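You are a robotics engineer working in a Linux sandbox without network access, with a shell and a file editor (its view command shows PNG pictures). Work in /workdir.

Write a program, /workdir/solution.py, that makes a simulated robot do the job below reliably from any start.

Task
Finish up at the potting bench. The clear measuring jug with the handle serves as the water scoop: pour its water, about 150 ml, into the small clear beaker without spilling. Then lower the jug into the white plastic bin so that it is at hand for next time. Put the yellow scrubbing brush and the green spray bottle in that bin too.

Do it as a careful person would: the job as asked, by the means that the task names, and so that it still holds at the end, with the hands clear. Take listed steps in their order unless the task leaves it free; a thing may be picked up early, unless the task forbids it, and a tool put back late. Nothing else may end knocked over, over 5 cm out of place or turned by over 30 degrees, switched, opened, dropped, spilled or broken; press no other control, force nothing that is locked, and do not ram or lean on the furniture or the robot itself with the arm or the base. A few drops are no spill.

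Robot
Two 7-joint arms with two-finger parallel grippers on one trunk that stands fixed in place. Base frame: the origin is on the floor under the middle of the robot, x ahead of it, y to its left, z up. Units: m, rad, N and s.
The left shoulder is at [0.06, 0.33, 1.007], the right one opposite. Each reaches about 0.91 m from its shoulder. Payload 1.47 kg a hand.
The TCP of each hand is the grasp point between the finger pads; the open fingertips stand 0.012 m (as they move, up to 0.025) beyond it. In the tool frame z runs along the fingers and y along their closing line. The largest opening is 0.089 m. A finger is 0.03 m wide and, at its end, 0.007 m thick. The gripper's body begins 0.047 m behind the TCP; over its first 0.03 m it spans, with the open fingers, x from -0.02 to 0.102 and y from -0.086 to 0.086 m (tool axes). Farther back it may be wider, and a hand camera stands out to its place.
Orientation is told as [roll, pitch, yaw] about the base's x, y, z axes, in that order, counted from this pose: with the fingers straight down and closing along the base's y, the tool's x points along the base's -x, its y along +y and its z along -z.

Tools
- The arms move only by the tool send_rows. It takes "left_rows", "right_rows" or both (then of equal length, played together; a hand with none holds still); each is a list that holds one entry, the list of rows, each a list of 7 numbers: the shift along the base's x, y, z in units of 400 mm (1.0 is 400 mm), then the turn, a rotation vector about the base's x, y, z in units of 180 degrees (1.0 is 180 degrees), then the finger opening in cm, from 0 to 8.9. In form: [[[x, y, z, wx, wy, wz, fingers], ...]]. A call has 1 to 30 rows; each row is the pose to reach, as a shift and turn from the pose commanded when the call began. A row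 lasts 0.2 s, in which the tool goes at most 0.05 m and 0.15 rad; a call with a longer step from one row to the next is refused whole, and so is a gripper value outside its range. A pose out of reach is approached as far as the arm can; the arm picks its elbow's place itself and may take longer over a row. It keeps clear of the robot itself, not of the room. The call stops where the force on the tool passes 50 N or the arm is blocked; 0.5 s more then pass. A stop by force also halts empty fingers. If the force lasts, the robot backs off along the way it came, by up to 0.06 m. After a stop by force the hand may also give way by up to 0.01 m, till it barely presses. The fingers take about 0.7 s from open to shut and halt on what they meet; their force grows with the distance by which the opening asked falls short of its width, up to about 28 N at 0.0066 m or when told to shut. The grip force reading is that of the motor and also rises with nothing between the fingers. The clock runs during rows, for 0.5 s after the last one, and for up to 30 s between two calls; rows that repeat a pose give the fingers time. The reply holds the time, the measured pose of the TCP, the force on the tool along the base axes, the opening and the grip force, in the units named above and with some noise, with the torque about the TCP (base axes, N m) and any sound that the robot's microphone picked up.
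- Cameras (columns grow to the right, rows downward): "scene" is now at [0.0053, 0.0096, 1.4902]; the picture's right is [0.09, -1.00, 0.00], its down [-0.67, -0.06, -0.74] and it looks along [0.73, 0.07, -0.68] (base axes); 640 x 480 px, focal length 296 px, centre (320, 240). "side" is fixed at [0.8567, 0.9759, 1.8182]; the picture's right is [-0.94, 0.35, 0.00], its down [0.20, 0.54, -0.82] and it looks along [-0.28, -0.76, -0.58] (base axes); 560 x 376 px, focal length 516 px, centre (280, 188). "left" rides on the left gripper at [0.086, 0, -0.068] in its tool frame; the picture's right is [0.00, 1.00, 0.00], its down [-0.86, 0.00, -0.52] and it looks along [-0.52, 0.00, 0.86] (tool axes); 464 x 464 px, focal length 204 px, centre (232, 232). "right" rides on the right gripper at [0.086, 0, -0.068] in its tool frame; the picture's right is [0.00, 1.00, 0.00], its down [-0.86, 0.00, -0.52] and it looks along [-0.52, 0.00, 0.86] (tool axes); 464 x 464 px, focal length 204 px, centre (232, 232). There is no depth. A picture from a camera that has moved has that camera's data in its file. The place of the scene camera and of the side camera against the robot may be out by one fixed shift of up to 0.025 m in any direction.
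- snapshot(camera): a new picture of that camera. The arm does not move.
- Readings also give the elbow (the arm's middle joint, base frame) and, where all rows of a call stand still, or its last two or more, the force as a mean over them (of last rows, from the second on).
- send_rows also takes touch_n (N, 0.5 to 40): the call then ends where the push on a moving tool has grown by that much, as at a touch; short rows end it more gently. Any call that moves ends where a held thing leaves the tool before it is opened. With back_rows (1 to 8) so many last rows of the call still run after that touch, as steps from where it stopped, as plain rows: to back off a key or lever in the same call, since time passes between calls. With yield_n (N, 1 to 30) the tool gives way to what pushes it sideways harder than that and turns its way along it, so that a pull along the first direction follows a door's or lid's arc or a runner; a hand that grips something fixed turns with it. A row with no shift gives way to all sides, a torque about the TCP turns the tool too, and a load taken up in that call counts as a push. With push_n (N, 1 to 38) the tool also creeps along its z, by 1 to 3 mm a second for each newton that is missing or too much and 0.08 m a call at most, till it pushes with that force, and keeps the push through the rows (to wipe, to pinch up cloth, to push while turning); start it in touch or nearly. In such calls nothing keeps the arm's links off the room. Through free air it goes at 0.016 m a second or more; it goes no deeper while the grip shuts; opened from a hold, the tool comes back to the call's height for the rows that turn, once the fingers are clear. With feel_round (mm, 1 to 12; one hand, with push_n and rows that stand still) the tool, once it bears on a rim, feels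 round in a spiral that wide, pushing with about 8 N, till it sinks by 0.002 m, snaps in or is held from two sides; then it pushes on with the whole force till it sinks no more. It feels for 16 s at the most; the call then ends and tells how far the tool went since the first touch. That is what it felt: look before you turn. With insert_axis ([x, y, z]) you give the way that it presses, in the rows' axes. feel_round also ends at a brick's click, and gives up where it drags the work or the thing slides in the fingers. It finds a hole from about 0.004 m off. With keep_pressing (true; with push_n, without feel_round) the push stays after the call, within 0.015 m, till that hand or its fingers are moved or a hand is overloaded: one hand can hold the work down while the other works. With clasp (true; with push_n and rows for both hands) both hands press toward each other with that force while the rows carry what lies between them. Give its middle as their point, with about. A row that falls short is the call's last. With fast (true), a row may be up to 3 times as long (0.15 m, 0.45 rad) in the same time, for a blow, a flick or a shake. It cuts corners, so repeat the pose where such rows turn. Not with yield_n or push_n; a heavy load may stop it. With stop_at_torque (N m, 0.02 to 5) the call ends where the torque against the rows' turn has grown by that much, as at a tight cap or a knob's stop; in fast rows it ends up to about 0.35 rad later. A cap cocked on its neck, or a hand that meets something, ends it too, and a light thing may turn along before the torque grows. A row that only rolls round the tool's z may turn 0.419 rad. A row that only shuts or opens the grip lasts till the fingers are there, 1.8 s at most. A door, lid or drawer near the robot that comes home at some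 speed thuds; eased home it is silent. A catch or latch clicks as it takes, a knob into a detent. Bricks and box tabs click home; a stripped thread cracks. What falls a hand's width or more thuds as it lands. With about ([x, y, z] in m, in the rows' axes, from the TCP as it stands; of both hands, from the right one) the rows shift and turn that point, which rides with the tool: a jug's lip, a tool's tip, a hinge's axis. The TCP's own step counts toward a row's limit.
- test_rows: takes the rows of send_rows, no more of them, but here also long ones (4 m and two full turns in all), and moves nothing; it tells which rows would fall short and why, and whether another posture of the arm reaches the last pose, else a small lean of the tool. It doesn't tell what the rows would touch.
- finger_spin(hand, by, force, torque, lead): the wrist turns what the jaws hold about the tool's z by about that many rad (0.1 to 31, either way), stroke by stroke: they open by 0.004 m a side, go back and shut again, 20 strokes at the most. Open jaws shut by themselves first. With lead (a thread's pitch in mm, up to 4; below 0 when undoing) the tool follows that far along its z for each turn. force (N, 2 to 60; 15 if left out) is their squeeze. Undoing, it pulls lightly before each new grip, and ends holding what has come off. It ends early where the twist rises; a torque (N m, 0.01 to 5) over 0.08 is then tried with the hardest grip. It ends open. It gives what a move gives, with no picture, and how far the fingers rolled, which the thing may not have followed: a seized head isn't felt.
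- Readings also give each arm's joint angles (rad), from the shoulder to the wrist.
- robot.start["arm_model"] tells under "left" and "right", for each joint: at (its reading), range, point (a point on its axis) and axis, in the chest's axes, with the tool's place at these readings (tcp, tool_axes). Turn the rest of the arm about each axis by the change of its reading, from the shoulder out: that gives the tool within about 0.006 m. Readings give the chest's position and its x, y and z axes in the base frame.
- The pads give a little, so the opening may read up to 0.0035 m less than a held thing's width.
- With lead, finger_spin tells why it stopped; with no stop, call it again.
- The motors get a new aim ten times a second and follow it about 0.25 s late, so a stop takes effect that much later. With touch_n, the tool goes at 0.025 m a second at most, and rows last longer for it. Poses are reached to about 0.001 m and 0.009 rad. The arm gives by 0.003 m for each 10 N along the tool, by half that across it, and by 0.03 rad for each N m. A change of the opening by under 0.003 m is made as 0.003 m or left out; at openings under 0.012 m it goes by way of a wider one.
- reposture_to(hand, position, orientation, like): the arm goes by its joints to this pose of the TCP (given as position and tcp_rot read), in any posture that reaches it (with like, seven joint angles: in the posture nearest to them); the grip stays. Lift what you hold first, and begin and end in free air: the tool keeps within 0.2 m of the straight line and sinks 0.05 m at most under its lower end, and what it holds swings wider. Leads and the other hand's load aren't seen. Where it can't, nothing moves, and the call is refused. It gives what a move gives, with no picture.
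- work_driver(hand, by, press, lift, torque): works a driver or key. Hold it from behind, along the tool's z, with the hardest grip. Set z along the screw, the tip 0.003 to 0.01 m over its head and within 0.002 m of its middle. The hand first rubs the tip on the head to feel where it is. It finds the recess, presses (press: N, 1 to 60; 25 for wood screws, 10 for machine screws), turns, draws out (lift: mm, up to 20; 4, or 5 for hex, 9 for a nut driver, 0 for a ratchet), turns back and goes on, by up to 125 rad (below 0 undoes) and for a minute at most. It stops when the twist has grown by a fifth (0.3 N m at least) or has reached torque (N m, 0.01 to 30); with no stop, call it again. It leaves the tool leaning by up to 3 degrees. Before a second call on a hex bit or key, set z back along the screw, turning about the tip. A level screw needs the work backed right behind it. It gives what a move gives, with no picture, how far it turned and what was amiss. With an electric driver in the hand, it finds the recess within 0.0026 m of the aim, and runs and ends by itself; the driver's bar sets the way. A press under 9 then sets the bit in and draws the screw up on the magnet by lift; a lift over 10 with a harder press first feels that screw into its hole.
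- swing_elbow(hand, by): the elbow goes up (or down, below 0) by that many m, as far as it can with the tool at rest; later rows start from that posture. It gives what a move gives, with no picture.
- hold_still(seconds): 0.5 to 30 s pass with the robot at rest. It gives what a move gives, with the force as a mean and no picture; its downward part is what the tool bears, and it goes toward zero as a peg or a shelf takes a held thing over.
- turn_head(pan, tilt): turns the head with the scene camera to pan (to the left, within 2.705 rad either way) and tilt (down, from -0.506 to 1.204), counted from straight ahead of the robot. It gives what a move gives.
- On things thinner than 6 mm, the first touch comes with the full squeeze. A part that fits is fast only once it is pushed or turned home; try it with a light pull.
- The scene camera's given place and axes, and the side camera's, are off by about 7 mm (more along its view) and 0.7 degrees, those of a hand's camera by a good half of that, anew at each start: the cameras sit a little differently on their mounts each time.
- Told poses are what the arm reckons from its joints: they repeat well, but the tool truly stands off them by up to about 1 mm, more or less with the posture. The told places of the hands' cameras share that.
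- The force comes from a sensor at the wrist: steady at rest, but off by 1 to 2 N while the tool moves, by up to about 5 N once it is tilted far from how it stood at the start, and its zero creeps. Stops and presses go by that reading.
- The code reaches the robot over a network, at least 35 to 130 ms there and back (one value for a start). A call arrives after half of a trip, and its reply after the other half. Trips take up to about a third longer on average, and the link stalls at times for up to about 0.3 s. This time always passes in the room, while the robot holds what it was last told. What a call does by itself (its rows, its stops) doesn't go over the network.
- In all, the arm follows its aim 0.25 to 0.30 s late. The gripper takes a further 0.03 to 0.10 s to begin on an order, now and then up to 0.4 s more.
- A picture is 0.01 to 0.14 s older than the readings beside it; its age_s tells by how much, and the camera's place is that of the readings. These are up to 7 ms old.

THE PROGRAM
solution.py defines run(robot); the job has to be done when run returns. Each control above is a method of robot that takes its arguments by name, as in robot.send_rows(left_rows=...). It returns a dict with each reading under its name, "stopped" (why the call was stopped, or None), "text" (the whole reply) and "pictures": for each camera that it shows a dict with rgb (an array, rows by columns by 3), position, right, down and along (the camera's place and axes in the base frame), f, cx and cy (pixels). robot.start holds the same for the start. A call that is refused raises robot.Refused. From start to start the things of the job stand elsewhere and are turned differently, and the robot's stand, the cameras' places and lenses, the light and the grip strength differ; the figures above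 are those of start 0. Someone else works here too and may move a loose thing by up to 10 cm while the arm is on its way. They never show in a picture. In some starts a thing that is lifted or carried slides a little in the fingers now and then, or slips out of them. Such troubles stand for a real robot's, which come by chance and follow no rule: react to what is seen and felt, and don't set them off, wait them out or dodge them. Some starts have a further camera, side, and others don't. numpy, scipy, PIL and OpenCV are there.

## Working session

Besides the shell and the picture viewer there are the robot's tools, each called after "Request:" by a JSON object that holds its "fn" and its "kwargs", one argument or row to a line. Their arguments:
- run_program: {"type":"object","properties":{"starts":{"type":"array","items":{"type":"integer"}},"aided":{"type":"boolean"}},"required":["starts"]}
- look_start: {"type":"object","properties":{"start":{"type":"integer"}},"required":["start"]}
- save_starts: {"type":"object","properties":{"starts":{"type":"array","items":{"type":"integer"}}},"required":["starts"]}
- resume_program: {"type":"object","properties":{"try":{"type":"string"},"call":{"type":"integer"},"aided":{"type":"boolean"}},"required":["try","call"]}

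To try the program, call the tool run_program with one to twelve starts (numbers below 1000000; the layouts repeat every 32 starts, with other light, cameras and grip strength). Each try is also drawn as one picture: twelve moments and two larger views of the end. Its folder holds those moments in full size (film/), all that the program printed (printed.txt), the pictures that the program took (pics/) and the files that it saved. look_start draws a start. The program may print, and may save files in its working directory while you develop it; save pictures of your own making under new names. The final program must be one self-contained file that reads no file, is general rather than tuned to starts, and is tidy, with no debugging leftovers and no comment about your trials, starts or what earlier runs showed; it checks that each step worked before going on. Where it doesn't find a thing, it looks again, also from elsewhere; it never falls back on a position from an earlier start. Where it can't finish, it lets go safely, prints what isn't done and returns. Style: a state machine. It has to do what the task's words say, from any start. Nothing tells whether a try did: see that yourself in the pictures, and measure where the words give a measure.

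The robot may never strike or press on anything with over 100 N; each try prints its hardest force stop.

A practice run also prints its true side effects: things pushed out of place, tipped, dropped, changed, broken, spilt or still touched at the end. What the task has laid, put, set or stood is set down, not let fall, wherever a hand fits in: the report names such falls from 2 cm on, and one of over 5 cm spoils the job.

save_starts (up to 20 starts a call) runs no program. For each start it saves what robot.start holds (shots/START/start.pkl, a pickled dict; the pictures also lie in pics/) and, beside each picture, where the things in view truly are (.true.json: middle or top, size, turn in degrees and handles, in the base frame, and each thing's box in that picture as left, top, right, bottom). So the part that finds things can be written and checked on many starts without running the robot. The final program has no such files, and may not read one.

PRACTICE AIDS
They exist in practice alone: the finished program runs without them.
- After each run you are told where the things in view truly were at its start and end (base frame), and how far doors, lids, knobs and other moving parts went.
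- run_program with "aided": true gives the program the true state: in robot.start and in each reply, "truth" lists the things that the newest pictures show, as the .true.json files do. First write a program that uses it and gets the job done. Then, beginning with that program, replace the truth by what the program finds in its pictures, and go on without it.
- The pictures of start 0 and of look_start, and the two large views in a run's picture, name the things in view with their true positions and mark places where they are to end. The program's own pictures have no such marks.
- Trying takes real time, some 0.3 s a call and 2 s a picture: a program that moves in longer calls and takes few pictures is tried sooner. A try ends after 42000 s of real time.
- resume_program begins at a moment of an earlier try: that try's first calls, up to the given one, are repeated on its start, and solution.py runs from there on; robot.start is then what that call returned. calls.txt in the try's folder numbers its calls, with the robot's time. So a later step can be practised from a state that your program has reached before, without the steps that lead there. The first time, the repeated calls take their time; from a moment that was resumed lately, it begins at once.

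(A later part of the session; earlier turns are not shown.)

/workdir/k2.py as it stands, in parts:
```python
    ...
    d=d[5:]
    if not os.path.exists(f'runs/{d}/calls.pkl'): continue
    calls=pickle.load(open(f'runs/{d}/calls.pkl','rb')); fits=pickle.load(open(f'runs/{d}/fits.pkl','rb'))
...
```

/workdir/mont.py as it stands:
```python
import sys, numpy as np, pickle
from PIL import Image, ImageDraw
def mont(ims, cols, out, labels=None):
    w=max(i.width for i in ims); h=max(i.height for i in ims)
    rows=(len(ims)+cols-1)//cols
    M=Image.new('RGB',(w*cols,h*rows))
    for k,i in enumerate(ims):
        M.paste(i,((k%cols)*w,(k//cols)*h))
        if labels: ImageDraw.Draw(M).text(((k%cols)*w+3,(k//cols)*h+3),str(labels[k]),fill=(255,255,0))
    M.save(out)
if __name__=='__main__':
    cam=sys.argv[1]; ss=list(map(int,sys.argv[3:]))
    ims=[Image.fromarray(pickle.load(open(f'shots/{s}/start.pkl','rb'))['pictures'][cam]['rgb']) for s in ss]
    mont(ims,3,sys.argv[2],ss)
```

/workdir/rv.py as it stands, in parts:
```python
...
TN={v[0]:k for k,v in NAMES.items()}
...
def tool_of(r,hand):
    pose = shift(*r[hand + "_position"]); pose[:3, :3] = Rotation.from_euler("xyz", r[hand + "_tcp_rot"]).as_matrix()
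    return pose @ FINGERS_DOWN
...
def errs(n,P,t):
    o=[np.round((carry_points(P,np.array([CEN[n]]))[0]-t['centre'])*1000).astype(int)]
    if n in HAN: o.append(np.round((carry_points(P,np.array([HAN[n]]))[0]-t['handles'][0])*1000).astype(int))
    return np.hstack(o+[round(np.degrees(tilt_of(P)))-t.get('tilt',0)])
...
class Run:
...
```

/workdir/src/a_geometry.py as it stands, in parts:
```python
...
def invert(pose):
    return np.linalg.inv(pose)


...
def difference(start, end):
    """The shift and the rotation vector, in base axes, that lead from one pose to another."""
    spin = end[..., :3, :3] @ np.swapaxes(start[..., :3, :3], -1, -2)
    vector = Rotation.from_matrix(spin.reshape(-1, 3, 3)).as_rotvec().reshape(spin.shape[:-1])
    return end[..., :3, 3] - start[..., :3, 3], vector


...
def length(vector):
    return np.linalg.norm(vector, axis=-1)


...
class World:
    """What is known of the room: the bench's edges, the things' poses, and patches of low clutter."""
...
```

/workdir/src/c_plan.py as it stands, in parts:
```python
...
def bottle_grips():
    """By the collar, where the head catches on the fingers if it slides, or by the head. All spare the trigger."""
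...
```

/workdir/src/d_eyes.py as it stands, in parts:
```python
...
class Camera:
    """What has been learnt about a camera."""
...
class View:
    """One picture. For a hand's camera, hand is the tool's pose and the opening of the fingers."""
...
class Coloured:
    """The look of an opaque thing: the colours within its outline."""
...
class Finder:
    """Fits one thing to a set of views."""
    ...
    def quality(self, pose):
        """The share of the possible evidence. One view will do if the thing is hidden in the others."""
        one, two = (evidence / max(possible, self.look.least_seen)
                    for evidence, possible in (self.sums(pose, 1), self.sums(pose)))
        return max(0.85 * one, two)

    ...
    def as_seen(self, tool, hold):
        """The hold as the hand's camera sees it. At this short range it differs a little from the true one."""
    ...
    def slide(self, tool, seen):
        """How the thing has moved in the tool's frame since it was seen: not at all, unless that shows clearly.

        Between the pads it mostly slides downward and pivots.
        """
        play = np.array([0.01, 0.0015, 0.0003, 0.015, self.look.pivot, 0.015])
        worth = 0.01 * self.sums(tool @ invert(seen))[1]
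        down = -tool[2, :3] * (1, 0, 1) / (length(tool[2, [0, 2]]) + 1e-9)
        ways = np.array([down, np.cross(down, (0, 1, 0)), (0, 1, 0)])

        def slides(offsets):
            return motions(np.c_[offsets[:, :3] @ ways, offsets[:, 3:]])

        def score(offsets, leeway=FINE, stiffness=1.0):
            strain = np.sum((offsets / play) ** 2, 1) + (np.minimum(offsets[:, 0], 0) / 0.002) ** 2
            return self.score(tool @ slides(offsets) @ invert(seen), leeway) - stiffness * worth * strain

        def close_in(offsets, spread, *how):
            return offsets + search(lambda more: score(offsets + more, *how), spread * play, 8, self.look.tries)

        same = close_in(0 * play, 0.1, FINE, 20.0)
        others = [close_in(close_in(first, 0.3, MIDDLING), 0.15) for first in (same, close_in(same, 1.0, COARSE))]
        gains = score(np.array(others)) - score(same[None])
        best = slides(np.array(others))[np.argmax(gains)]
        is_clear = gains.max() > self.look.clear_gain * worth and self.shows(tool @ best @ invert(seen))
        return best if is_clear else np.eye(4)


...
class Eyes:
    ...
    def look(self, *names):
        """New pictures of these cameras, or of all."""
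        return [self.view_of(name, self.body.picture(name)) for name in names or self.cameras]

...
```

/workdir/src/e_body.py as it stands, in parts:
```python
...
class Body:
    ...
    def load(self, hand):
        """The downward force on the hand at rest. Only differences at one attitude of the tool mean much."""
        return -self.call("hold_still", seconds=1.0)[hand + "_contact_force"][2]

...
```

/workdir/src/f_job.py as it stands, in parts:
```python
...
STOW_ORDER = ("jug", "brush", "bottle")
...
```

View /workdir/v/k3.png

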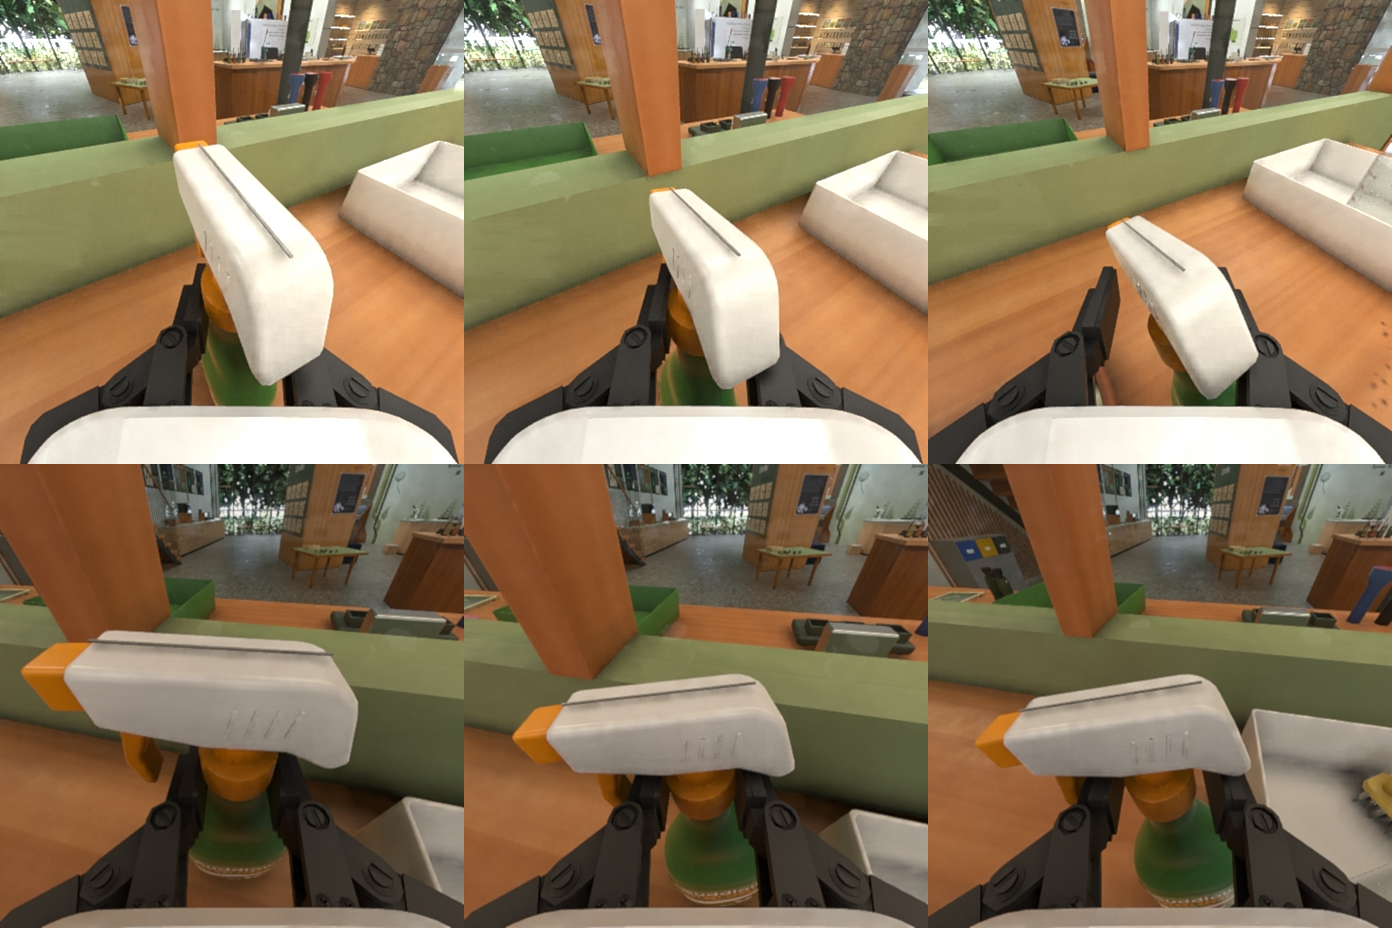

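```bash
cd /workdir && export OMP_NUM_THREADS=1 && sed -i "s#runs/{d}/calls.pkl'): continue#runs/{d}/fits.pkl'): continue#" k2.py && timeout 500 python3 k2.py
```

```text
015_start5
  27 jug grip [ 0.018 -0.053  0.125] z[-0.57 -0.08 -0.82] ['pour'] move [-9. -4.  9.] spin [-1.  6. -5.] est err 3/1 res 1
  29 jug grip [ 0.018 -0.053  0.125] z[-0.57 -0.08 -0.82] ['pour'] move [-9. -1. 10.] spin [ 0. 10. -4.] est err 3/1 res 1
  152 bottle grip [0.007 0.007 0.154] z[-0.69 -0.69 -0.21] ['take'] move [-19.  -3. -15.] spin [ 0.  8. -1.] est err 13/-8 res 0
016_start16
  39 jug grip [ 0.019 -0.053  0.129] z[-0.7  -0.12 -0.7 ] ['bring'] move [-3. -2. -0.] spin [ 0.  6. -3.] est err 5/-3 res 0
016_start21
  38 jug grip [-0.006  0.056  0.125] z[-0.55 -0.17 -0.82] ['tip_back'] move [-0. -1. -2.] spin [-2.  8.  0.] est err 2/-1 res 1
  106 brush grip [-0.006  0.     0.07 ] z[-0.71  0.   -0.71] ['take'] move [-13.  -0.  22.] spin [-0. -0.  0.] est err 16/0 res 1
017_start0
  47 jug grip [-0.006  0.056  0.125] z[-0.55 -0.17 -0.82] ['recover'] move [-22. -11.   6.] spin [-16.  -0.  16.] est err 40/-4 res 1
  51 jug grip [-0.006  0.056  0.125] z[-0.55 -0.17 -0.82] ['bring'] move [-25.  -8.   8.] spin [-14.   2.  17.] est err 30/-2 res 1
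017_start16
  149 bottle grip [-0.002 -0.01   0.154] z[ 0.17  0.96 -0.21] ['take'] move [-2. -2. -2.] spin [-8. -0.  2.] est err [] res 1
  161 bottle grip [-0.002 -0.01   0.154] z[ 0.17  0.96 -0.21] ['recover'] move [-30. -26.  -7.] spin [-11.   3.  -5.] est err 28/-8 res 1
  165 bottle grip [-0.002 -0.01   0.154] z[ 0.17  0.96 -0.21] ['bring'] move [-30. -28.  -6.] spin [-12.   1.  -7.] est err 28/-9 res 1
  171 bottle grip [-0.002 -0.01   0.154] z[ 0.17  0.96 -0.21] ['recover'] move [-29. -27.  -7.] spin [-12.   1.  -7.] est err 28/-8 res 1
  223 bottle grip [ 0.    -0.005  0.058] z[-0.    0.79 -0.62] ['take'] move [-2.  0.  8.] spin [-1.  7. -2.] est err 13/-7 res 1
  226 bottle grip [ 0.    -0.005  0.058] z[-0.    0.79 -0.62] ['bring'] move [10. -2. 32.] spin [ -0. 111.  -0.] est err 105/-111 res 6
  277 bottle grip [ 0.    -0.005  0.058] z[-0.    0.79 -0.62] ['bring'] move [-3. -0.  9.] spin [ 0. 28. -1.] est err 29/-28 res 1
017_start22
  66 jug grip [ 0.037 -0.043  0.129] z[ 0.46  0.54 -0.7 ] ['take'] move [-5.  1.  7.] spin [ 4.  1. -1.] est err [] res 1
017_start23
  48 jug grip [-0.007 -0.056  0.121] z[-0.4   0.15 -0.9 ] ['recover'] move [-18.   9.  13.] spin [ 11.   5. -15.] est err 27/0 res 2
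  52 jug grip [-0.007 -0.056  0.121] z[-0.4   0.15 -0.9 ] ['bring'] move [-22.   6.  17.] spin [  8.   8. -18.] est err 35/-2 res 1
  161 bottle grip [ 0.001 -0.01   0.154] z[-0.09  0.97 -0.21] ['recover'] move [-28. -22.  -5.] spin [  9.   0. -12.] est err 20/-10 res 2
  165 bottle grip [ 0.001 -0.01   0.154] z[-0.09  0.97 -0.21] ['bring'] move [-32. -18. -10.] spin [10.  9. -6.] est err 15/-9 res 1
017_start25
  176 bottle grip [ 0.001 -0.01   0.154] z[-0.09  0.97 -0.21] ['recover'] move [-31. -23. -14.] spin [ 4.  8. -7.] est err 27/-10 res 1
  180 bottle grip [ 0.001 -0.01   0.154] z[-0.09  0.97 -0.21] ['bring'] move [-31. -22. -14.] spin [ 5.  8. -7.] est err 26/-10 res 1
  242 bottle grip [ 0.    -0.005  0.058] z[-0.    0.79 -0.62] ['take'] move [0. 1. 7.] spin [-1.  9. -1.] est err 12/-9 res 1
017_start26
  27 jug grip [0.04  0.04  0.129] z[-0.58  0.41 -0.7 ] ['pour'] move [-2.  5.  8.] spin [4. 3. 3.] est err 9/4 res 1
  31 jug grip [0.04  0.04  0.129] z[-0.58  0.41 -0.7 ] ['pour'] move [-1.  2.  4.] spin [ 3. 11.  0.] est err 2/3 res 1
  39 jug grip [0.04  0.04  0.129] z[-0.58  0.41 -0.7 ] ['tip_back'] move [-1.  3.  6.] spin [ 4. 10.  1.] est err 3/2 res 1
  276 bottle grip [ 0.004 -0.009  0.154] z[-0.41  0.89 -0.21] ['recover'] move [-31. -37.   8.] spin [ 24.   2. -22.] est err 33/-16 res 2
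  280 bottle grip [ 0.004 -0.009  0.154] z[-0.41  0.89 -0.21] ['bring'] move [-31. -38.   8.] spin [ 24.   1. -23.] est err 32/-17 res 2
  286 bottle grip [ 0.004 -0.009  0.154] z[-0.41  0.89 -0.21] ['recover'] move [-32. -37.   6.] spin [ 24.   5. -22.] est err 33/-17 res 2
  296 bottle grip [ 0.004 -0.009  0.154] z[-0.41  0.89 -0.21] ['recover'] move [-32. -37.   8.] spin [ 20.   4. -21.] est err 33/-17 res 1
017_start27
  23 jug grip [0.019 0.053 0.129] z[-0.7   0.12 -0.7 ] ['take'] move [-15.  -0.  15.] spin [-1.  1. -0.] est err 2/0 res 0
017_start29
  106 brush grip [-0.006  0.     0.07 ] z[ 0.5  -0.   -0.87] ['take'] move [-7.  0. 21.] spin [-1.  0.  0.] est err 7/0 res 1
  167 bottle grip [ 0.009 -0.004  0.154] z[-0.89  0.41 -0.21] ['take'] move [-28.  -1. -32.] spin [-1. 16. -2.] est err 23/-15 res 1
017_start31
  29 jug grip [0.017 0.053 0.121] z[-0.43  0.03 -0.9 ] ['pour'] move [-4.  2.  3.] spin [1. 6. 4.] est err 21/8 res 0
  125 brush grip [-0.006  0.     0.07 ] z[-0.26  0.   -0.97] ['draw_in'] move [-8. -1. 32.] spin [ 1. -0. -0.] est err 10/-1 res 1
  188 bottle grip [-0.002 -0.01   0.154] z[ 0.17  0.96 -0.21] ['take'] move [-1. -4. -2.] spin [-11.  -0.   2.] est err [] res 1
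  191 bottle grip [-0.002 -0.01   0.154] z[ 0.17  0.96 -0.21] ['take'] move [-22.  11.  -8.] spin [-4.  3.  9.] est err 7/-9 res 1
017_start7
  152 brush grip [-0.005 -0.026  0.017] z[-0.34  0.94  0.08] ['take'] move [-1. -1. -6.] spin [-5.  5. -1.] est err [] res 1
  200 bottle grip [0.009 0.004 0.154] z[-0.89 -0.41 -0.21] ['recover'] move [-39.  -3. -37.] spin [ 9. 26. -9.] est err 27/-27 res 2
  204 bottle grip [0.009 0.004 0.154] z[-0.89 -0.41 -0.21] ['bring'] move [-37.  11. -34.] spin [17. 23. 11.] est err 26/-26 res 1
  210 bottle grip [0.009 0.004 0.154] z[-0.89 -0.41 -0.21] ['recover'] move [-19. -12.  -8.] spin [ 11. -23. -16.] est err 26/-27 res 1
  214 bottle grip [0.009 0.004 0.154] z[-0.89 -0.41 -0.21] ['bring'] move [-38.  -8. -36.] spin [  7.  23. -15.] est err 27/-26 res 2
  218 bottle grip [0.009 0.004 0.154] z[-0.89 -0.41 -0.21] ['bring'] move [-39.  -2. -37.] spin [10. 26. -9.] est err 27/-27 res 2
  225 bottle grip [0.009 0.004 0.154] z[-0.89 -0.41 -0.21] ['recover'] move [-36.  11. -34.] spin [16. 22.  9.] est err 26/-25 res 1
  229 bottle grip [0.009 0.004 0.154] z[-0.89 -0.41 -0.21] ['bring'] move [-38.  -1. -35.] spin [10. 25. -8.] est err 26/-25 res 1
  235 bottle grip [0.009 0.004 0.154] z[-0.89 -0.41 -0.21] ['recover'] move [-37.  -1. -36.] spin [11. 25. -8.] est err 28/-24 res 1
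  325 bottle grip [0.009 0.004 0.154] z[-0.89 -0.41 -0.21] ['recover'] move [-34.  13. -33.] spin [17. 19.  9.] est err 28/-25 res 1
  329 bottle grip [0.009 0.004 0.154] z[-0.89 -0.41 -0.21] ['bring'] move [-34.  13. -32.] spin [17. 20.  8.] est err 27/-25 res 1
  335 bottle grip [0.009 0.004 0.154] z[-0.89 -0.41 -0.21] ['recover'] move [-36.   1. -35.] spin [12. 23. -8.] est err 27/-25 res 1
  425 bottle grip [0.009 0.004 0.154] z[-0.89 -0.41 -0.21] ['recover'] move [-34.   3. -34.] spin [13. 21. -6.] est err 27/-24 res 1
  435 bottle grip [0.009 0.004 0.154] z[-0.89 -0.41 -0.21] ['recover'] move [-35.   1. -34.] spin [13. 22. -8.] est err 27/-24 res 1
  459 bottle grip [0.009 0.004 0.154] z[-0.89 -0.41 -0.21] ['bring'] move [-35.   3. -34.] spin [13. 22. -6.] est err 26/-24 res 1
  465 bottle grip [0.009 0.004 0.154] z[-0.89 -0.41 -0.21] ['recover'] move [-33.  13. -31.] spin [18. 18.  9.] est err 27/-24 res 1
  469 bottle grip [0.009 0.004 0.154] z[-0.89 -0.41 -0.21] ['bring'] move [-35.   2. -34.] spin [13. 21. -8.] est err 27/-24 res 1
  475 bottle grip [0.009 0.004 0.154] z[-0.89 -0.41 -0.21] ['recover'] move [-33.  -5. -33.] spin [ 10.  19. -14.] est err 27/-24 res 1
  479 bottle grip [0.009 0.004 0.154] z[-0.89 -0.41 -0.21] ['bring'] move [-33.  13. -30.] spin [19. 18.  9.] est err 27/-24 res 1
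  485 bottle grip [0.009 0.004 0.154] z[-0.89 -0.41 -0.21] ['recover'] move [-32.  13. -31.] spin [19. 18.  8.] est err 27/-23 res 1
  489 bottle grip [0.009 0.004 0.154] z[-0.89 -0.41 -0.21] ['bring'] move [-33.  -2. -32.] spin [ 10.  18. -13.] est err 26/-23 res 1
  495 bottle grip [0.009 0.004 0.154] z[-0.89 -0.41 -0.21] ['recover'] move [-34.  -3. -32.] spin [ 11.  18. -13.] est err 27/-23 res 1
  499 bottle grip [0.009 0.004 0.154] z[-0.89 -0.41 -0.21] ['bring'] move [-35.   2. -34.] spin [14. 22. -6.] est err 27/-24 res 1
  509 bottle grip [0.009 0.004 0.154] z[-0.89 -0.41 -0.21] ['bring'] move [-33.  -3. -32.] spin [ 11.  18. -13.] est err 27/-23 res 1
  515 bottle grip [0.009 0.004 0.154] z[-0.89 -0.41 -0.21] ['recover'] move [-35.   1. -34.] spin [13. 21. -8.] est err 27/-24 res 1
  525 bottle grip [0.009 0.004 0.154] z[-0.89 -0.41 -0.21] ['recover'] move [-34.  -4. -33.] spin [ 11.  19. -13.] est err 27/-23 res 1
  529 bottle grip [0.009 0.004 0.154] z[-0.89 -0.41 -0.21] ['bring'] move [-33.  -3. -32.] spin [ 11.  18. -13.] est err 26/-23 res 1
  545 bottle grip [0.009 0.004 0.154] z[-0.89 -0.41 -0.21] ['recover'] move [-33.  -3. -33.] spin [ 11.  18. -13.] est err 27/-23 res 1
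  549 bottle grip [0.009 0.004 0.154] z[-0.89 -0.41 -0.21] ['bring'] move [-33.  -2. -32.] spin [ 12.  19. -11.] est err 26/-23 res 1
  565 bottle grip [0.009 0.004 0.154] z[-0.89 -0.41 -0.21] ['recover'] move [-34.   2. -33.] spin [14. 20. -7.] est err 26/-23 res 1
  575 bottle grip [0.009 0.004 0.154] z[-0.89 -0.41 -0.21] ['recover'] move [-33.  -3. -32.] spin [ 11.  18. -13.] est err 27/-23 res 1
  579 bottle grip [0.009 0.004 0.154] z[-0.89 -0.41 -0.21] ['bring'] move [-33.  -2. -31.] spin [ 11.  18. -13.] est err 26/-23 res 1
  585 bottle grip [0.009 0.004 0.154] z[-0.89 -0.41 -0.21] ['recover'] move [-33.   3. -32.] spin [14. 20. -8.] est err 26/-23 res 1
  589 bottle grip [0.009 0.004 0.154] z[-0.89 -0.41 -0.21] ['bring'] move [-33.  -2. -32.] spin [ 11.  18. -13.] est err 26/-23 res 1
  599 bottle grip [0.009 0.004 0.154] z[-0.89 -0.41 -0.21] ['bring'] move [-34.   3. -32.] spin [15. 20. -7.] est err 26/-23 res 1
```

```bash
cd /workdir && export OMP_NUM_THREADS=1 && cat ld.py && cat > mk_bottle.py <<'E'
"""Collects every hand view of a held bottle/brush from the recorded runs into hold_cases.pkl."""
from rv import *
import os
cases=[]
for d in sorted(glob.glob('runs/01[5-7]_*')):
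    d=d[5:]
    if not os.path.exists(f'runs/{d}/fits.pkl'): continue
    R=Run(d); n=0; first=None
    for e in R.log:
        er=e['errand']
        if not er or er['hold'] is None or e['camera']!=er['hand']: continue
        if 'check_hold' not in e['tags']: continue
        t=[t for t in e['truth'] or [] if t['name']==TN[er['name']]]
        if not t: continue
        if d=='017_start7' and e['call']>230: continue
        cases.append(dict(run=d,call=e['call'],name=er['name'],hand=er['hand'],grip=er['grip'],hold=er['hold'],seen=er['seen'],truth=t,tags=e['tags'],world=e['world'],cam=e['cams'][er['hand']],
             tool=tool_of(e['readings'],er['hand']),width=e['readings'][er['hand']+'_width'],pic={**e['pic'],'rgb':cv2.imencode('.png',e['pic']['rgb'])[1]}))
    del R
pickle.dump(cases,open('hold_cases.pkl','wb')); print(len(cases),{n:sum(c['name']==n for c in cases) for n in STOW_ORDER})
E
timeout 550 python3 mk_bottle.py; ls -la hold_cases.pkl
```

```text
import pickle, cv2, numpy as np, glob
def load_log(d):
    st,log=pickle.load(open(d+'/log.pkl','rb'))
    for e in log:
        for p in e['pictures'].values(): p['rgb']=cv2.imdecode(p['rgb'],1)
        e['pic']=e['pictures'][e['camera']]
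    return st,log
578 {'jug': 293, 'brush': 141, 'bottle': 144}
-rw-r--r-- 1 agent agent 177962951 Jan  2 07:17 hold_cases.pkl
```

```bash
cd /workdir && export OMP_NUM_THREADS=1 && cat > ev_hold.py <<'E'
"""ev_hold.py NAME [exec-string]: replays check_hold over all recorded holds of that thing."""
from rv import *
name=sys.argv[1]
if len(sys.argv)>2: exec(sys.argv[2])
cases=[c for c in pickle.load(open('hold_cases.pkl','rb')) if c['name']==name]
worst=[]; t0=time.time()
for c in cases:
    pic={**c['pic'],'rgb':cv2.imdecode(c['pic']['rgb'],1)}; v=View(pic,Camera(**c['cam']),(c['tool'],c['width'])); f=Finder(name,[v],World(**c['world'])); tool=c['tool']
    D=np.eye(4)
    if c['seen'] is None: hold=c['grip']; seen=f.as_seen(tool,hold)
    else:
        D=f.slide(tool,seen); hold,seen=np.array([hold,seen])@invert(D)
    P=tool@invert(hold); a=errs(name,P,c['truth'][0]); e=np.abs(a[:-1]).max(); worst.append((e,abs(a[-1])))
    mv,sp=difference(np.eye(4),D)
    if e>7 or abs(a[-1])>4 or length(mv)>0: print(c['run'],c['call'],[t for t in c['tags'] if t in('take','bring','draw_in','recover','pour','tip_back')],'err',a,'true tilt',c['truth'][0].get('tilt',0),'D',np.round(1000*mv),np.round(np.degrees(sp)),'q',round(f.quality(tool@invert(seen)),2))
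w=np.array(worst); print(len(w),'median',np.median(w,0),'>7mm',(w[:,0]>7).sum(),'>4deg',(w[:,1]>4).sum(),round(time.time()-t0))
E
timeout 550 python3 ev_hold.py bottle > /tmp/a.txt &
timeout 550 python3 ev_hold.py bottle "
import re
src=open('src/d_eyes.py').read(); a=src.index('    def slide('); b=src.index('def find_bench')
import textwrap
exec(textwrap.dedent(src[a:b]).replace('[0.01, 0.0015, 0.0003, 0.015, self.look.pivot, 0.015]','[0.012, 0.003, 0.001, 0.04, 0.15, 0.08]')); Finder.slide=slide
" > /tmp/b.txt; wait; cat /tmp/a.txt; echo; cat /tmp/b.txt
```

```text
015_start5 152 ['take'] err [13 -1 -2 -8] true tilt 8 D [-15.  -0.   2.] [-0. -0. -0.] q 0.8
015_start6 112 ['bring'] err [1 1 1 0] true tilt 1 D [-1.  0.  1.] [ 0. -0.  0.] q 0.87
016_start13 110 ['bring'] err [-2  3  6 -1] true tilt 1 D [ 3.  0. -5.] [-0. -0.  0.] q 0.52
016_start13 114 ['bring'] err [-1  2  7  0] true tilt 0 D [ 2.  0. -1.] [-0. -0.  1.] q 0.63
016_start15 124 ['bring'] err [-1  2  1  0] true tilt 0 D [-0.  0. -2.] [-0.  0.  0.] q 0.75
017_start0 154 ['draw_in'] err [ 3  0 -2 -1] true tilt 1 D [-4. -0.  0.] [ 0.  0. -0.] q 0.84
017_start16 161 ['recover'] err [ 19 -11  28  -8] true tilt 8 D [0. 0. 0.] [0. 0. 0.] q -0.37
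017_start16 165 ['bring'] err [ 13 -18  28  -9] true tilt 9 D [0. 0. 0.] [0. 0. 0.] q -0.38
017_start16 171 ['recover'] err [ 13 -18  28  -8] true tilt 9 D [0. 0. 0.] [0. 0. 0.] q -0.36
017_start16 175 ['bring'] err [ 13 -18  27  -9] true tilt 9 D [0. 0. 0.] [0. 0. 0.] q -0.31
017_start16 223 ['take'] err [-4 -5 13 -7] true tilt 104 D [0. 0. 0.] [0. 0. 0.] q 0.65
017_start16 226 ['bring'] err [ -56  -29  105 -111] true tilt 111 D [0. 0. 0.] [0. 0. 0.] q 0.22
017_start16 230 ['recover'] err [ -56  -30  105 -111] true tilt 111 D [0. 0. 0.] [0. 0. 0.] q 0.21
017_start16 234 ['bring'] err [ -56  -30  107 -111] true tilt 111 D [0. 0. 0.] [0. 0. 0.] q 0.16
017_start16 275 ['take'] err [ 5  3 12 -6] true tilt 104 D [0. 0. 0.] [0. 0. 0.] q 0.75
017_start16 277 ['bring'] err [-29 -17  12 -28] true tilt 28 D [0. 0. 0.] [0. 0. 0.] q 0.15
017_start23 161 ['recover'] err [  2 -20   3 -10] true tilt 10 D [-24.  -0.   4.] [ 0. -0. -0.] q 0.44
017_start23 165 ['bring'] err [ -9 -15   3  -9] true tilt 10 D [-0. -0. -3.] [ 1. -1.  0.] q 0.49
017_start25 176 ['recover'] err [ 25  -2  27 -10] true tilt 10 D [0. 0. 0.] [0. 0. 0.] q -0.34
017_start25 180 ['bring'] err [ 17 -18  26 -10] true tilt 10 D [0. 0. 0.] [0. 0. 0.] q -0.41
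017_start25 242 ['take'] err [-1 -7 12 -9] true tilt 104 D [0. 0. 0.] [0. 0. 0.] q 0.56
017_start25 244 ['draw_in'] err [  0  -6   9 -14] true tilt 110 D [-4.  0.  8.] [ 0.  0. -0.] q 0.54
017_start26 276 ['recover'] err [ 26 -15  33 -16] true tilt 17 D [0. 0. 0.] [0. 0. 0.] q -0.23
017_start26 280 ['bring'] err [ 24 -19  32 -17] true tilt 17 D [0. 0. 0.] [0. 0. 0.] q -0.37
017_start26 286 ['recover'] err [ 24 -19  33 -17] true tilt 17 D [0. 0. 0.] [0. 0. 0.] q -0.38
017_start26 290 ['bring'] err [ 23 -20  33 -17] true tilt 17 D [0. 0. 0.] [0. 0. 0.] q -0.39
017_start26 296 ['recover'] err [ 22 -22  33 -17] true tilt 17 D [0. 0. 0.] [0. 0. 0.] q -0.32
017_start26 300 ['bring'] err [ 22 -22  33 -17] true tilt 17 D [0. 0. 0.] [0. 0. 0.] q -0.29
017_start29 167 ['take'] err [ 23 -12   2 -15] true tilt 16 D [-13.   0.   2.] [ 0. -0.  0.] q 0.71
017_start31 191 ['take'] err [ 6  7 -1 -9] true tilt 9 D [-19.  -0.   2.] [ 0. -0. -1.] q 0.74
017_start7 200 ['recover'] err [ 27   5  18 -27] true tilt 27 D [0. 0. 0.] [0. 0. 0.] q -0.06
017_start7 204 ['bring'] err [ 26   9  19 -26] true tilt 27 D [0. 0. 0.] [0. 0. 0.] q -0.12
017_start7 210 ['recover'] err [ 26   9  18 -27] true tilt 27 D [0. 0. 0.] [0. 0. 0.] q -0.14
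017_start7 214 ['bring'] err [  9 -27   3 -26] true tilt 27 D [-16.  -0.   5.] [-0. -1. -0.] q 0.45
017_start7 218 ['bring'] err [  9 -27   2 -27] true tilt 27 D [0. 0. 0.] [0. 0. 0.] q 0.42
017_start7 225 ['recover'] err [ 10 -26   2 -25] true tilt 26 D [0. 0. 0.] [0. 0. 0.] q 0.41
017_start7 229 ['bring'] err [ 10 -26   0 -25] true tilt 26 D [-1. -0.  3.] [-0. -1. -0.] q 0.46
144 median [4. 0.] >7mm 31 >4deg 32 69

015_start5 152 ['take'] err [ 8 -1 -3 -3] true tilt 8 D [-15.  -0.   1.] [-0. -5.  1.] q 0.86
016_start13 108 ['take'] err [ 5 -1  0  3] true tilt 0 D [1. 0. 0.] [-0.  3.  1.] q 0.93
016_start15 124 ['bring'] err [ 3  0 -1  3] true tilt 0 D [-2.  0. -1.] [-1.  2.  1.] q 0.77
016_start30 107 ['bring'] err [ 8  0 -5  4] true tilt 1 D [-6.  0.  2.] [1. 5. 1.] q 0.76
017_start16 161 ['recover'] err [ 12 -13   2  -4] true tilt 8 D [-26.  -1.   1.] [ 0. -4.  1.] q 0.45
017_start16 165 ['bring'] err [  1 -10   5  -2] true tilt 9 D [ 1. -2. -4.] [ 0. -0.  5.] q 0.43
017_start16 171 ['recover'] err [ 0 -8  6  0] true tilt 9 D [ 1. -1. -1.] [-1. -1.  1.] q 0.48
017_start16 175 ['bring'] err [ 0 -8  6  0] true tilt 9 D [0. 0. 0.] [0. 0. 0.] q 0.47
017_start16 223 ['take'] err [-2 -2  2  3] true tilt 104 D [-1.  0.  1.] [ 0. 10. -1.] q 0.78
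017_start16 226 ['bring'] err [ -49  -24   91 -107] true tilt 111 D [ 8.  0. 12.] [-0. -6. -0.] q 0.4
017_start16 230 ['recover'] err [ -49  -25   91 -107] true tilt 111 D [0. 0. 0.] [0. 0. 0.] q 0.39
017_start16 234 ['bring'] err [ -49  -25   93 -107] true tilt 111 D [0. 0. 0.] [0. 0. 0.] q 0.37
017_start16 275 ['take'] err [3 2 2 2] true tilt 104 D [-2. -0.  1.] [0. 9. 0.] q 0.89
017_start16 277 ['bring'] err [-3 -2  4  0] true tilt 28 D [-2. -0.  1.] [ 1. 19. -0.] q 0.56
017_start23 161 ['recover'] err [ -1 -16   8  -9] true tilt 10 D [-20.  -1.  -1.] [3. 0. 1.] q 0.52
017_start23 165 ['bring'] err [-8 -6  7 -5] true tilt 10 D [-2. -1. -2.] [ 3. -3.  3.] q 0.6
017_start25 176 ['recover'] err [23 -3  4 -8] true tilt 10 D [-23.  -1.   2.] [ 2.  1. -1.] q 0.41
017_start25 180 ['bring'] err [  8 -11   4  -6] true tilt 10 D [-1. -2. -3.] [ 2. -3.  4.] q 0.57
017_start25 242 ['take'] err [ 1 -2 -3  5] true tilt 104 D [-1.  0.  2.] [-0. 14. -2.] q 0.79
017_start26 276 ['recover'] err [ 26 -15  33 -16] true tilt 17 D [0. 0. 0.] [0. 0. 0.] q -0.23
017_start26 280 ['bring'] err [ 24 -19  32 -17] true tilt 17 D [0. 0. 0.] [0. 0. 0.] q -0.37
017_start26 286 ['recover'] err [ 24 -19  33 -17] true tilt 17 D [0. 0. 0.] [0. 0. 0.] q -0.38
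017_start26 290 ['bring'] err [ 23 -20  33 -17] true tilt 17 D [0. 0. 0.] [0. 0. 0.] q -0.39
017_start26 296 ['recover'] err [ 22 -22  33 -17] true tilt 17 D [0. 0. 0.] [0. 0. 0.] q -0.32
017_start26 300 ['bring'] err [ 22 -22  33 -17] true tilt 17 D [0. 0. 0.] [0. 0. 0.] q -0.29
017_start29 167 ['take'] err [14 -6 -3 -6] true tilt 16 D [-17.  -0.  -1.] [  1. -10.   1.] q 0.87
017_start31 191 ['take'] err [ 2  3 -2 -2] true tilt 9 D [-18.  -0.   0.] [-1. -5. -6.] q 0.84
017_start7 200 ['recover'] err [15  6 -3 -8] true tilt 27 D [-17.  -0.   5.] [  2. -18.   6.] q 0.66
017_start7 204 ['bring'] err [ 7  7 -3 -1] true tilt 27 D [-1. -0.  2.] [ 2. -7.  2.] q 0.78
017_start7 210 ['recover'] err [ 7  8 -3 -1] true tilt 27 D [0. 0. 0.] [0. 0. 0.] q 0.77
017_start7 214 ['bring'] err [ 8 -7 -3 -2] true tilt 27 D [0. 0. 0.] [0. 0. 0.] q 0.73
017_start7 218 ['bring'] err [ 5 -9 -5 -2] true tilt 27 D [-2.  0.  1.] [ 3. -0. -4.] q 0.8
017_start7 225 ['recover'] err [ 5 -9 -6 -1] true tilt 26 D [0. 0. 0.] [0. 0. 0.] q 0.8
017_start7 229 ['bring'] err [ 5 -8 -5 -1] true tilt 26 D [0. 0. 0.] [0. 0. 0.] q 0.8
144 median [4. 0.] >7mm 26 >4deg 16 70
```

```bash
cd /workdir && export OMP_NUM_THREADS=1 && cat > patch1.py <<'E'
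import textwrap
src=open('src/d_eyes.py').read(); a=src.index('    def slide('); b=src.index('def find_bench')
code=textwrap.dedent(src[a:b]).replace('[0.01, 0.0015, 0.0003, 0.015, self.look.pivot, 0.015]',PLAY).replace('    return best if is_clear',"    if gains.max()/worth>2: print('      gain',round(gains.max()/worth,1))\n    return best if is_clear")
exec(code); Finder.slide=slide; Coloured.clear_gain=GAIN
E
timeout 550 python3 ev_hold.py bottle "PLAY='[0.02, 0.005, 0.0015, 0.06, 0.4, 0.2]';GAIN=8;exec(open('patch1.py').read())" > /tmp/a.txt &
timeout 550 python3 ev_hold.py brush "PLAY='[0.02, 0.005, 0.0015, 0.06, 0.4, 0.2]';GAIN=8;exec(open('patch1.py').read())" > /tmp/b.txt; wait; cat /tmp/a.txt; echo; cat /tmp/b.txt;  timeout 550 python3 ev_hold.py brush
```

```text
      gain 2.4
      gain 8.6
015_start5 152 ['take'] err [ 7 -2 -3 -3] true tilt 8 D [-15.   0.   1.] [-1. -6.  1.] q 0.86
      gain 2.4
      gain 2.2
      gain 2.2
      gain 20.1
017_start16 161 ['recover'] err [  8 -12   2  -2] true tilt 8 D [-27.  -2.  -1.] [-0. -5.  3.] q 0.52
      gain 9.6
017_start16 165 ['bring'] err [ 0 -7  4  0] true tilt 9 D [ 1. -3. -3.] [-0. -0.  4.] q 0.5
      gain 4.8
      gain 5.7
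017_start16 223 ['take'] err [-4 -5 13 -7] true tilt 104 D [0. 0. 0.] [0. 0. 0.] q 0.65
      gain 50.2
017_start16 226 ['bring'] err [-106  -54   42  -36] true tilt 111 D [22.  0. 17.] [  3. -75.  -5.] q 0.69
017_start16 230 ['recover'] err [-106  -55   42  -36] true tilt 111 D [0. 0. 0.] [0. 0. 0.] q 0.68
017_start16 234 ['bring'] err [-106  -54   43  -36] true tilt 111 D [0. 0. 0.] [0. 0. 0.] q 0.65
017_start16 275 ['take'] err [ 5  3 12 -6] true tilt 104 D [0. 0. 0.] [0. 0. 0.] q 0.75
      gain 20.8
017_start16 277 ['bring'] err [-2  1  2  4] true tilt 28 D [-4.  0.  2.] [ 2. 32. -2.] q 0.59
      gain 15.8
017_start23 161 ['recover'] err [  0 -10  -4   2] true tilt 10 D [-31.  -2.   6.] [ 3. -9.  8.] q 0.65
      gain 3.4
017_start23 165 ['bring'] err [-5 -9 -4  2] true tilt 10 D [0. 0. 0.] [0. 0. 0.] q 0.62
      gain 10.6
017_start25 176 ['recover'] err [18 -4  3 -9] true tilt 10 D [-24.  -3.  -0.] [ 3. -1.  0.] q 0.48
      gain 6.0
017_start25 180 ['bring'] err [ 10 -14   3  -8] true tilt 10 D [0. 0. 0.] [0. 0. 0.] q 0.53
      gain 3.9
017_start25 242 ['take'] err [-1 -7 12 -9] true tilt 104 D [0. 0. 0.] [0. 0. 0.] q 0.56
      gain 5.6
017_start25 244 ['draw_in'] err [  0  -8  18 -15] true tilt 110 D [0. 0. 0.] [0. 0. 0.] q 0.38
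      gain 18.3
017_start26 276 ['recover'] err [ 26 -15  33 -16] true tilt 17 D [0. 0. 0.] [0. 0. 0.] q -0.23
      gain 19.2
017_start26 280 ['bring'] err [ 24 -19  32 -17] true tilt 17 D [0. 0. 0.] [0. 0. 0.] q -0.37
      gain 18.1
017_start26 286 ['recover'] err [ 24 -19  33 -17] true tilt 17 D [0. 0. 0.] [0. 0. 0.] q -0.38
      gain 20.9
017_start26 290 ['bring'] err [ 23 -20  33 -17] true tilt 17 D [0. 0. 0.] [0. 0. 0.] q -0.39
      gain 16.0
017_start26 296 ['recover'] err [ 22 -22  33 -17] true tilt 17 D [0. 0. 0.] [0. 0. 0.] q -0.32
      gain 15.8
017_start26 300 ['bring'] err [ 22 -22  33 -17] true tilt 17 D [0. 0. 0.] [0. 0. 0.] q -0.29
      gain 4.8
      gain 3.4
      gain 11.1
017_start29 167 ['take'] err [10 -4 -3 -4] true tilt 16 D [-16.  -0.  -3.] [  0. -12.   1.] q 0.9
      gain 14.0
017_start31 191 ['take'] err [ 1  1 -1  0] true tilt 9 D [-18.  -0.  -0.] [-2. -6. -7.] q 0.85
      gain 16.9
017_start7 200 ['recover'] err [ 8  5 -4 -1] true tilt 27 D [-18.   0.   5.] [  5. -25.   6.] q 0.76
      gain 2.7
      gain 3.5
      gain 3.1
      gain 5.1
144 median [4. 0.] >7mm 20 >4deg 15 68

016_start21 106 ['take'] err [-4 -6 25 -3 -5 25  0] true tilt 0 D [0. 0. 0.] [0. 0. 0.] q 0.85
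016_start21 145 ['recover'] err [-4 -6 25 -3 -5 25  0] true tilt 0 D [0. 0. 0.] [0. 0. 0.] q 0.85
016_start21 149 ['bring'] err [-3 -5 26 -3 -5 25 -1] true tilt 1 D [0. 0. 0.] [0. 0. 0.] q 0.84
017_start28 171 ['take'] err [ 0  2 -3  0  2 -6  6] true tilt 94 D [0. 0. 0.] [0. 0. 0.] q 0.86
017_start28 174 ['take'] err [ 0  2 -2  0  2 -6  6] true tilt 94 D [0. 0. 0.] [0. 0. 0.] q 0.77
017_start28 176 ['draw_in'] err [ 0  2 -2  0  2 -6  6] true tilt 94 D [0. 0. 0.] [0. 0. 0.] q 0.77
017_start28 178 ['bring'] err [-1  2 -2  0  3 -5  5] true tilt 105 D [0. 0. 0.] [0. 0. 0.] q 0.91
      gain 8.1
017_start29 106 ['take'] err [-2  1  5 -3  1  5  1] true tilt 0 D [-7.  0. 16.] [-0.  1.  1.] q 0.97
      gain 11.6
017_start31 125 ['draw_in'] err [ 1 -1  5  0  0  6  0] true tilt 1 D [-6. -0. 26.] [ 2.  0. -1.] q 0.98
017_start7 152 ['take'] err [ -1   2  -6  -1   2 -10   5] true tilt 92 D [0. 0. 0.] [0. 0. 0.] q 0.74
      gain 3.3
017_start7 155 ['take'] err [ -1   2  -7  -1   2 -10   5] true tilt 92 D [0. 0. 0.] [0. 0. 0.] q 0.7
      gain 2.7
017_start7 157 ['draw_in'] err [ -1   1  -7  -1   2 -11   5] true tilt 92 D [0. 0. 0.] [0. 0. 0.] q 0.71
      gain 3.1
017_start7 159 ['bring'] err [  3   3  -6   3   4 -10   5] true tilt 105 D [0. 0. 0.] [0. 0. 0.] q 0.89
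141 median [1. 0.] >7mm 7 >4deg 8 38
016_start21 106 ['take'] err [-4 -6 16 -3 -5 16  0] true tilt 0 D [-6. -0.  6.] [-0. -0.  0.] q 0.96
016_start21 145 ['recover'] err [-4 -6 16 -3 -5 16  0] true tilt 0 D [0. 0. 0.] [0. 0. 0.] q 0.96
016_start21 149 ['bring'] err [-4 -5 17 -3 -5 16  0] true tilt 1 D [0. 0. 0.] [0. 0. 0.] q 0.95
017_start28 171 ['take'] err [ 0  2 -3  0  2 -6  6] true tilt 94 D [0. 0. 0.] [0. 0. 0.] q 0.86
017_start28 174 ['take'] err [ 0  2 -2  0  2 -6  6] true tilt 94 D [0. 0. 0.] [0. 0. 0.] q 0.77
017_start28 176 ['draw_in'] err [ 0  2 -2  0  2 -6  6] true tilt 94 D [0. 0. 0.] [0. 0. 0.] q 0.77
017_start28 178 ['bring'] err [-1  2 -2  0  3 -5  5] true tilt 105 D [0. 0. 0.] [0. 0. 0.] q 0.91
017_start29 106 ['take'] err [-3  2  7 -3  2  7  0] true tilt 0 D [-7.  0. 14.] [-0.  0.  0.] q 0.94
017_start31 125 ['draw_in'] err [ 0 -2 10  0  0 10 -1] true tilt 1 D [-5. -0. 22.] [ 0.  0. -0.] q 0.9
017_start7 152 ['take'] err [ -1   2  -6  -1   2 -10   5] true tilt 92 D [0. 0. 0.] [0. 0. 0.] q 0.74
017_start7 155 ['take'] err [ -1   2  -7  -1   2 -10   5] true tilt 92 D [0. 0. 0.] [0. 0. 0.] q 0.7
017_start7 157 ['draw_in'] err [ -1   1  -7  -1   2 -11   5] true tilt 92 D [0. 0. 0.] [0. 0. 0.] q 0.71
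017_start7 159 ['bring'] err [  3   3  -6   3   4 -10   5] true tilt 105 D [0. 0. 0.] [0. 0. 0.] q 0.89
141 median [1. 0.] >7mm 8 >4deg 8 35
```

```bash
cd /workdir && ls runs/017_start26 runs/017_start26/film runs/016_start31 | head -60; ls runs | head -20; ls runs/*.* 2>/dev/null | head
```

```text
runs/016_start31:
calls.pkl
calls.txt
film
film.png
fits.pkl
log.pkl
pics
printed.txt
solution.py

runs/017_start26:
calls.pkl
calls.txt
film
film.png
fits.pkl
log.pkl
pics
printed.txt
solution.py

runs/017_start26/film:
00_0s.png
01_37s.png
02_64s.png
03_106s.png
04_162s.png
05_199s.png
06_259s.png
07_318s.png
08_410s.png
09_495s.png
10_510s.png
11_535s.png
003_start7
004_start18
005_start17
006_start24
007_start15
008_start24
009_start0
009_start18
010_start0
011_start33
011_start34
011_start35
011_start36
011_start37
011_start38
011_start39
011_start40
011_start42
011_start43
011_start50
```

```bash
cd /workdir && export OMP_NUM_THREADS=1 && cat > k4.py <<'E'
"""Where and when things slid or slipped by themselves; which bottle grips were used."""
from pl import *
import os
G=bottle_grips()
for d in sorted(glob.glob('runs/01[4-7]_*')):
    d=d[5:]
    if not os.path.exists(f'runs/{d}/calls.pkl'): continue
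    calls=pickle.load(open(f'runs/{d}/calls.pkl','rb')); used=[]; out=[]; t_lift=None
    for i,c in enumerate(calls,1):
        e=c['errand']; r=c['reply']
        if not e or e['hold'] is None: t_lift=None; continue
        if t_lift is None:
            t_lift=r['time_s']
            if e['name']=='bottle': used.append('head' if e['grip'][2,3]>0.18 else 'collar' if e['grip'][2,3]>0.1 else 'body')
        if r.get('stopped') and 'left the tool' in r['stopped']:
            out.append(f"   {i} {e['name']} OUT {r['time_s']-t_lift:.1f}s after grip at {r[e['hand']+'_position']} {[t for t in c['tags'] if t in ('take','bring','draw_in','pour','bring_to_beaker','tip_back')]} {r['text'][-200:]!r}")
    print(d,used); 
    if out: print('\n'.join(out))
E
timeout 500 python3 k4.py
```

```text
Traceback (most recent call last):
  File "/workdir/k4.py", line 10, in <module>
    e=c['errand']; r=c['reply']
      ~^^^^^^^^^^
KeyError: 'errand'
```

```bash
cd /workdir && export OMP_NUM_THREADS=1 && sed -i "s/e=c\['errand'\]; r=/e=c.get('errand'); r=/" k4.py && timeout 500 python3 k4.py; grep -l "left the tool" runs/*/printed.txt runs/*/calls.txt
```

```text
014_start0 []
014_start10 []
runs/011_start35/printed.txt
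runs/011_start38/printed.txt
runs/011_start40/printed.txt
runs/015_start1/printed.txt
runs/016_start16/printed.txt
runs/016_start31/printed.txt
runs/017_start25/printed.txt
runs/017_start26/printed.txtTraceback (most recent call last):
  File "/workdir/k4.py", line 13, in <module>
    t_lift=r['time_s']
           ~^^^^^^^^^^
KeyError: 'time_s'
```

```bash
cd /workdir && export OMP_NUM_THREADS=1 && sed -i "s/t_lift=r\['time_s'\]/t_lift=now/; s/e=c.get('errand'); r=c\['reply'\]/e=c.get('errand'); r=c['reply']; now=r.get('time_s',now if i>1 else 0)/" k4.py && timeout 500 python3 k4.py; for s in 011_start35 011_start38 011_start40; do echo $s; cut -c1-160 runs/$s/printed.txt | head -12; done
```

```text
014_start0 []
014_start10 []
015_start1 ['collar']
   89 brush OUT 5.7s after grip at [0.5744, -0.4789, 1.0886] ['bring'] '72]\nchest axes: [[1.0, 0.0, 0.0], [0.0, 1.0, 0.0], [0.0, 0.0, 1.0]]\nhead pan, tilt: [0.0, 0.723]\nstopped in row 5 (right hand): the held thing left the tool; the commanded pose is now the measured one'
015_start11 ['collar']
015_start17 ['collar']
015_start2 ['collar']
015_start3 ['collar']
015_start31 ['collar']
015_start4 []
015_start5 ['collar', 'collar']
015_start6 ['head']
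015_start7 ['collar']
015_start8 ['collar']
015_start9 ['collar']
016_start12 ['collar']
016_start13 ['head']
016_start14 ['collar']
016_start15 ['head', 'collar']
016_start16 ['head']
   108 bottle OUT 7.9s after grip at [0.727, 0.0898, 1.2496] ['bring'] '01, 0.0], [0.0001, 1.0, 0.0001], [0.0, -0.0001, 1.0]]\nhead pan, tilt: [0.002, 0.723]\nheard: thud\nstopped in row 15 (left hand): the held thing left the tool; the commanded pose is now the measured one'
016_start18 ['collar']
016_start19 ['collar']
016_start20 ['collar']
016_start21 ['collar']
016_start30 ['head']
016_start31 []
   74 brush OUT 6.7s after grip at [0.4221, -0.2022, 1.123] ['bring'] '.0, 0.0, 0.0], [0.0, 1.0, -0.0001], [0.0, 0.0001, 1.0]]\nhead pan, tilt: [0.0, 0.721]\nheard: thud\nstopped in row 6 (right hand): the held thing left the tool; the commanded pose is now the measured one'
016_start4 ['collar']
017_start0 ['collar']
017_start16 ['collar', 'body', 'body']
017_start22 ['collar']
017_start23 ['collar']
017_start24 ['collar', 'collar']
   128 bottle OUT 15.4s after grip at [0.6484, 0.2154, 1.1969] ['bring'] 'xes: [[1.0, 0.0, 0.0], [0.0, 1.0, 0.0], [0.0, 0.0, 1.0]]\nhead pan, tilt: [0.0, 0.721]\nheard: thud\nstopped in row 1 (left hand): the held thing left the tool; the commanded pose is now the measured one'
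017_start25 ['collar', 'body']
   245 bottle OUT 13.7s after grip at [0.6396, -0.0419, 1.107] ['bring'] 'es: [[1.0, 0.0, 0.0], [0.0, 1.0, 0.0], [0.0, 0.0, 1.0]]\nhead pan, tilt: [0.0, 0.723]\nheard: thud\nstopped in row 22 (left hand): the held thing left the tool; the commanded pose is now the measured one'
017_start26 ['collar']
   70 brush OUT 6.5s after grip at [0.519, -0.2305, 1.0154] ['draw_in'] '69]\nchest axes: [[1.0, 0.0, 0.0], [0.0, 1.0, 0.0], [0.0, 0.0, 1.0]]\nhead pan, tilt: [0.0, 0.721]\nstopped in row 3 (right hand): the held thing left the tool; the commanded pose is now the measured one'
017_start27 ['collar']
017_start28 ['collar', 'head']
017_start29 ['collar']
017_start31 ['collar']
017_start7 ['collar']
011_start35
0 s: begin
14 s: survey
   front 0.21200000000000002
14 s: choose
   jug [(np.float64(6.4), 'left', False)]
14 s: approach
33 s: take
   width 0.008 0.007 28.0 [-0.1, 1.6, 2.5]
   in hand jug True off [-0.001 -0.     0.001] yaw 0 tilt 1 0 w 0.008
   weight 3.2
   in hand jug True off [-0.  0.  0.] yaw 0 tilt 2 0 w 0.008
44 s: bring_to_beaker
011_start38
0 s: begin
  trouble: reposture_to was refused: it found no way there; nothing moved
1 s: recover
1 s: survey
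   front 0.33800000000000013
1 s: choose
   jug [(np.float64(9.7), 'left', False), (np.float64(6.3), 'right', False)]
1 s: approach
13 s: take
   width 0.0074 0.007 28.1 [-0.9, 0.1, 0.6]
   in hand jug True off [-0.001 -0.     0.002] yaw 1 tilt 1 1 w 0.0074
   weight 3.0
011_start40
0 s: begin
14 s: survey
   front 0.34800000000000014
14 s: choose
   jug [(np.float64(5.5), 'left', False)]
14 s: approach
32 s: take
   width 0.0088 0.007 24.0 [0.4, 0.2, 0.6]
   in hand jug True off [-0.001 -0.     0.001] yaw 0 tilt 1 0 w 0.0088
   weight 3.1
   in hand jug True off [ 0.003 -0.001 -0.021] yaw -4 tilt 1 0 w 0.0053
43 s: bring_to_beaker
```

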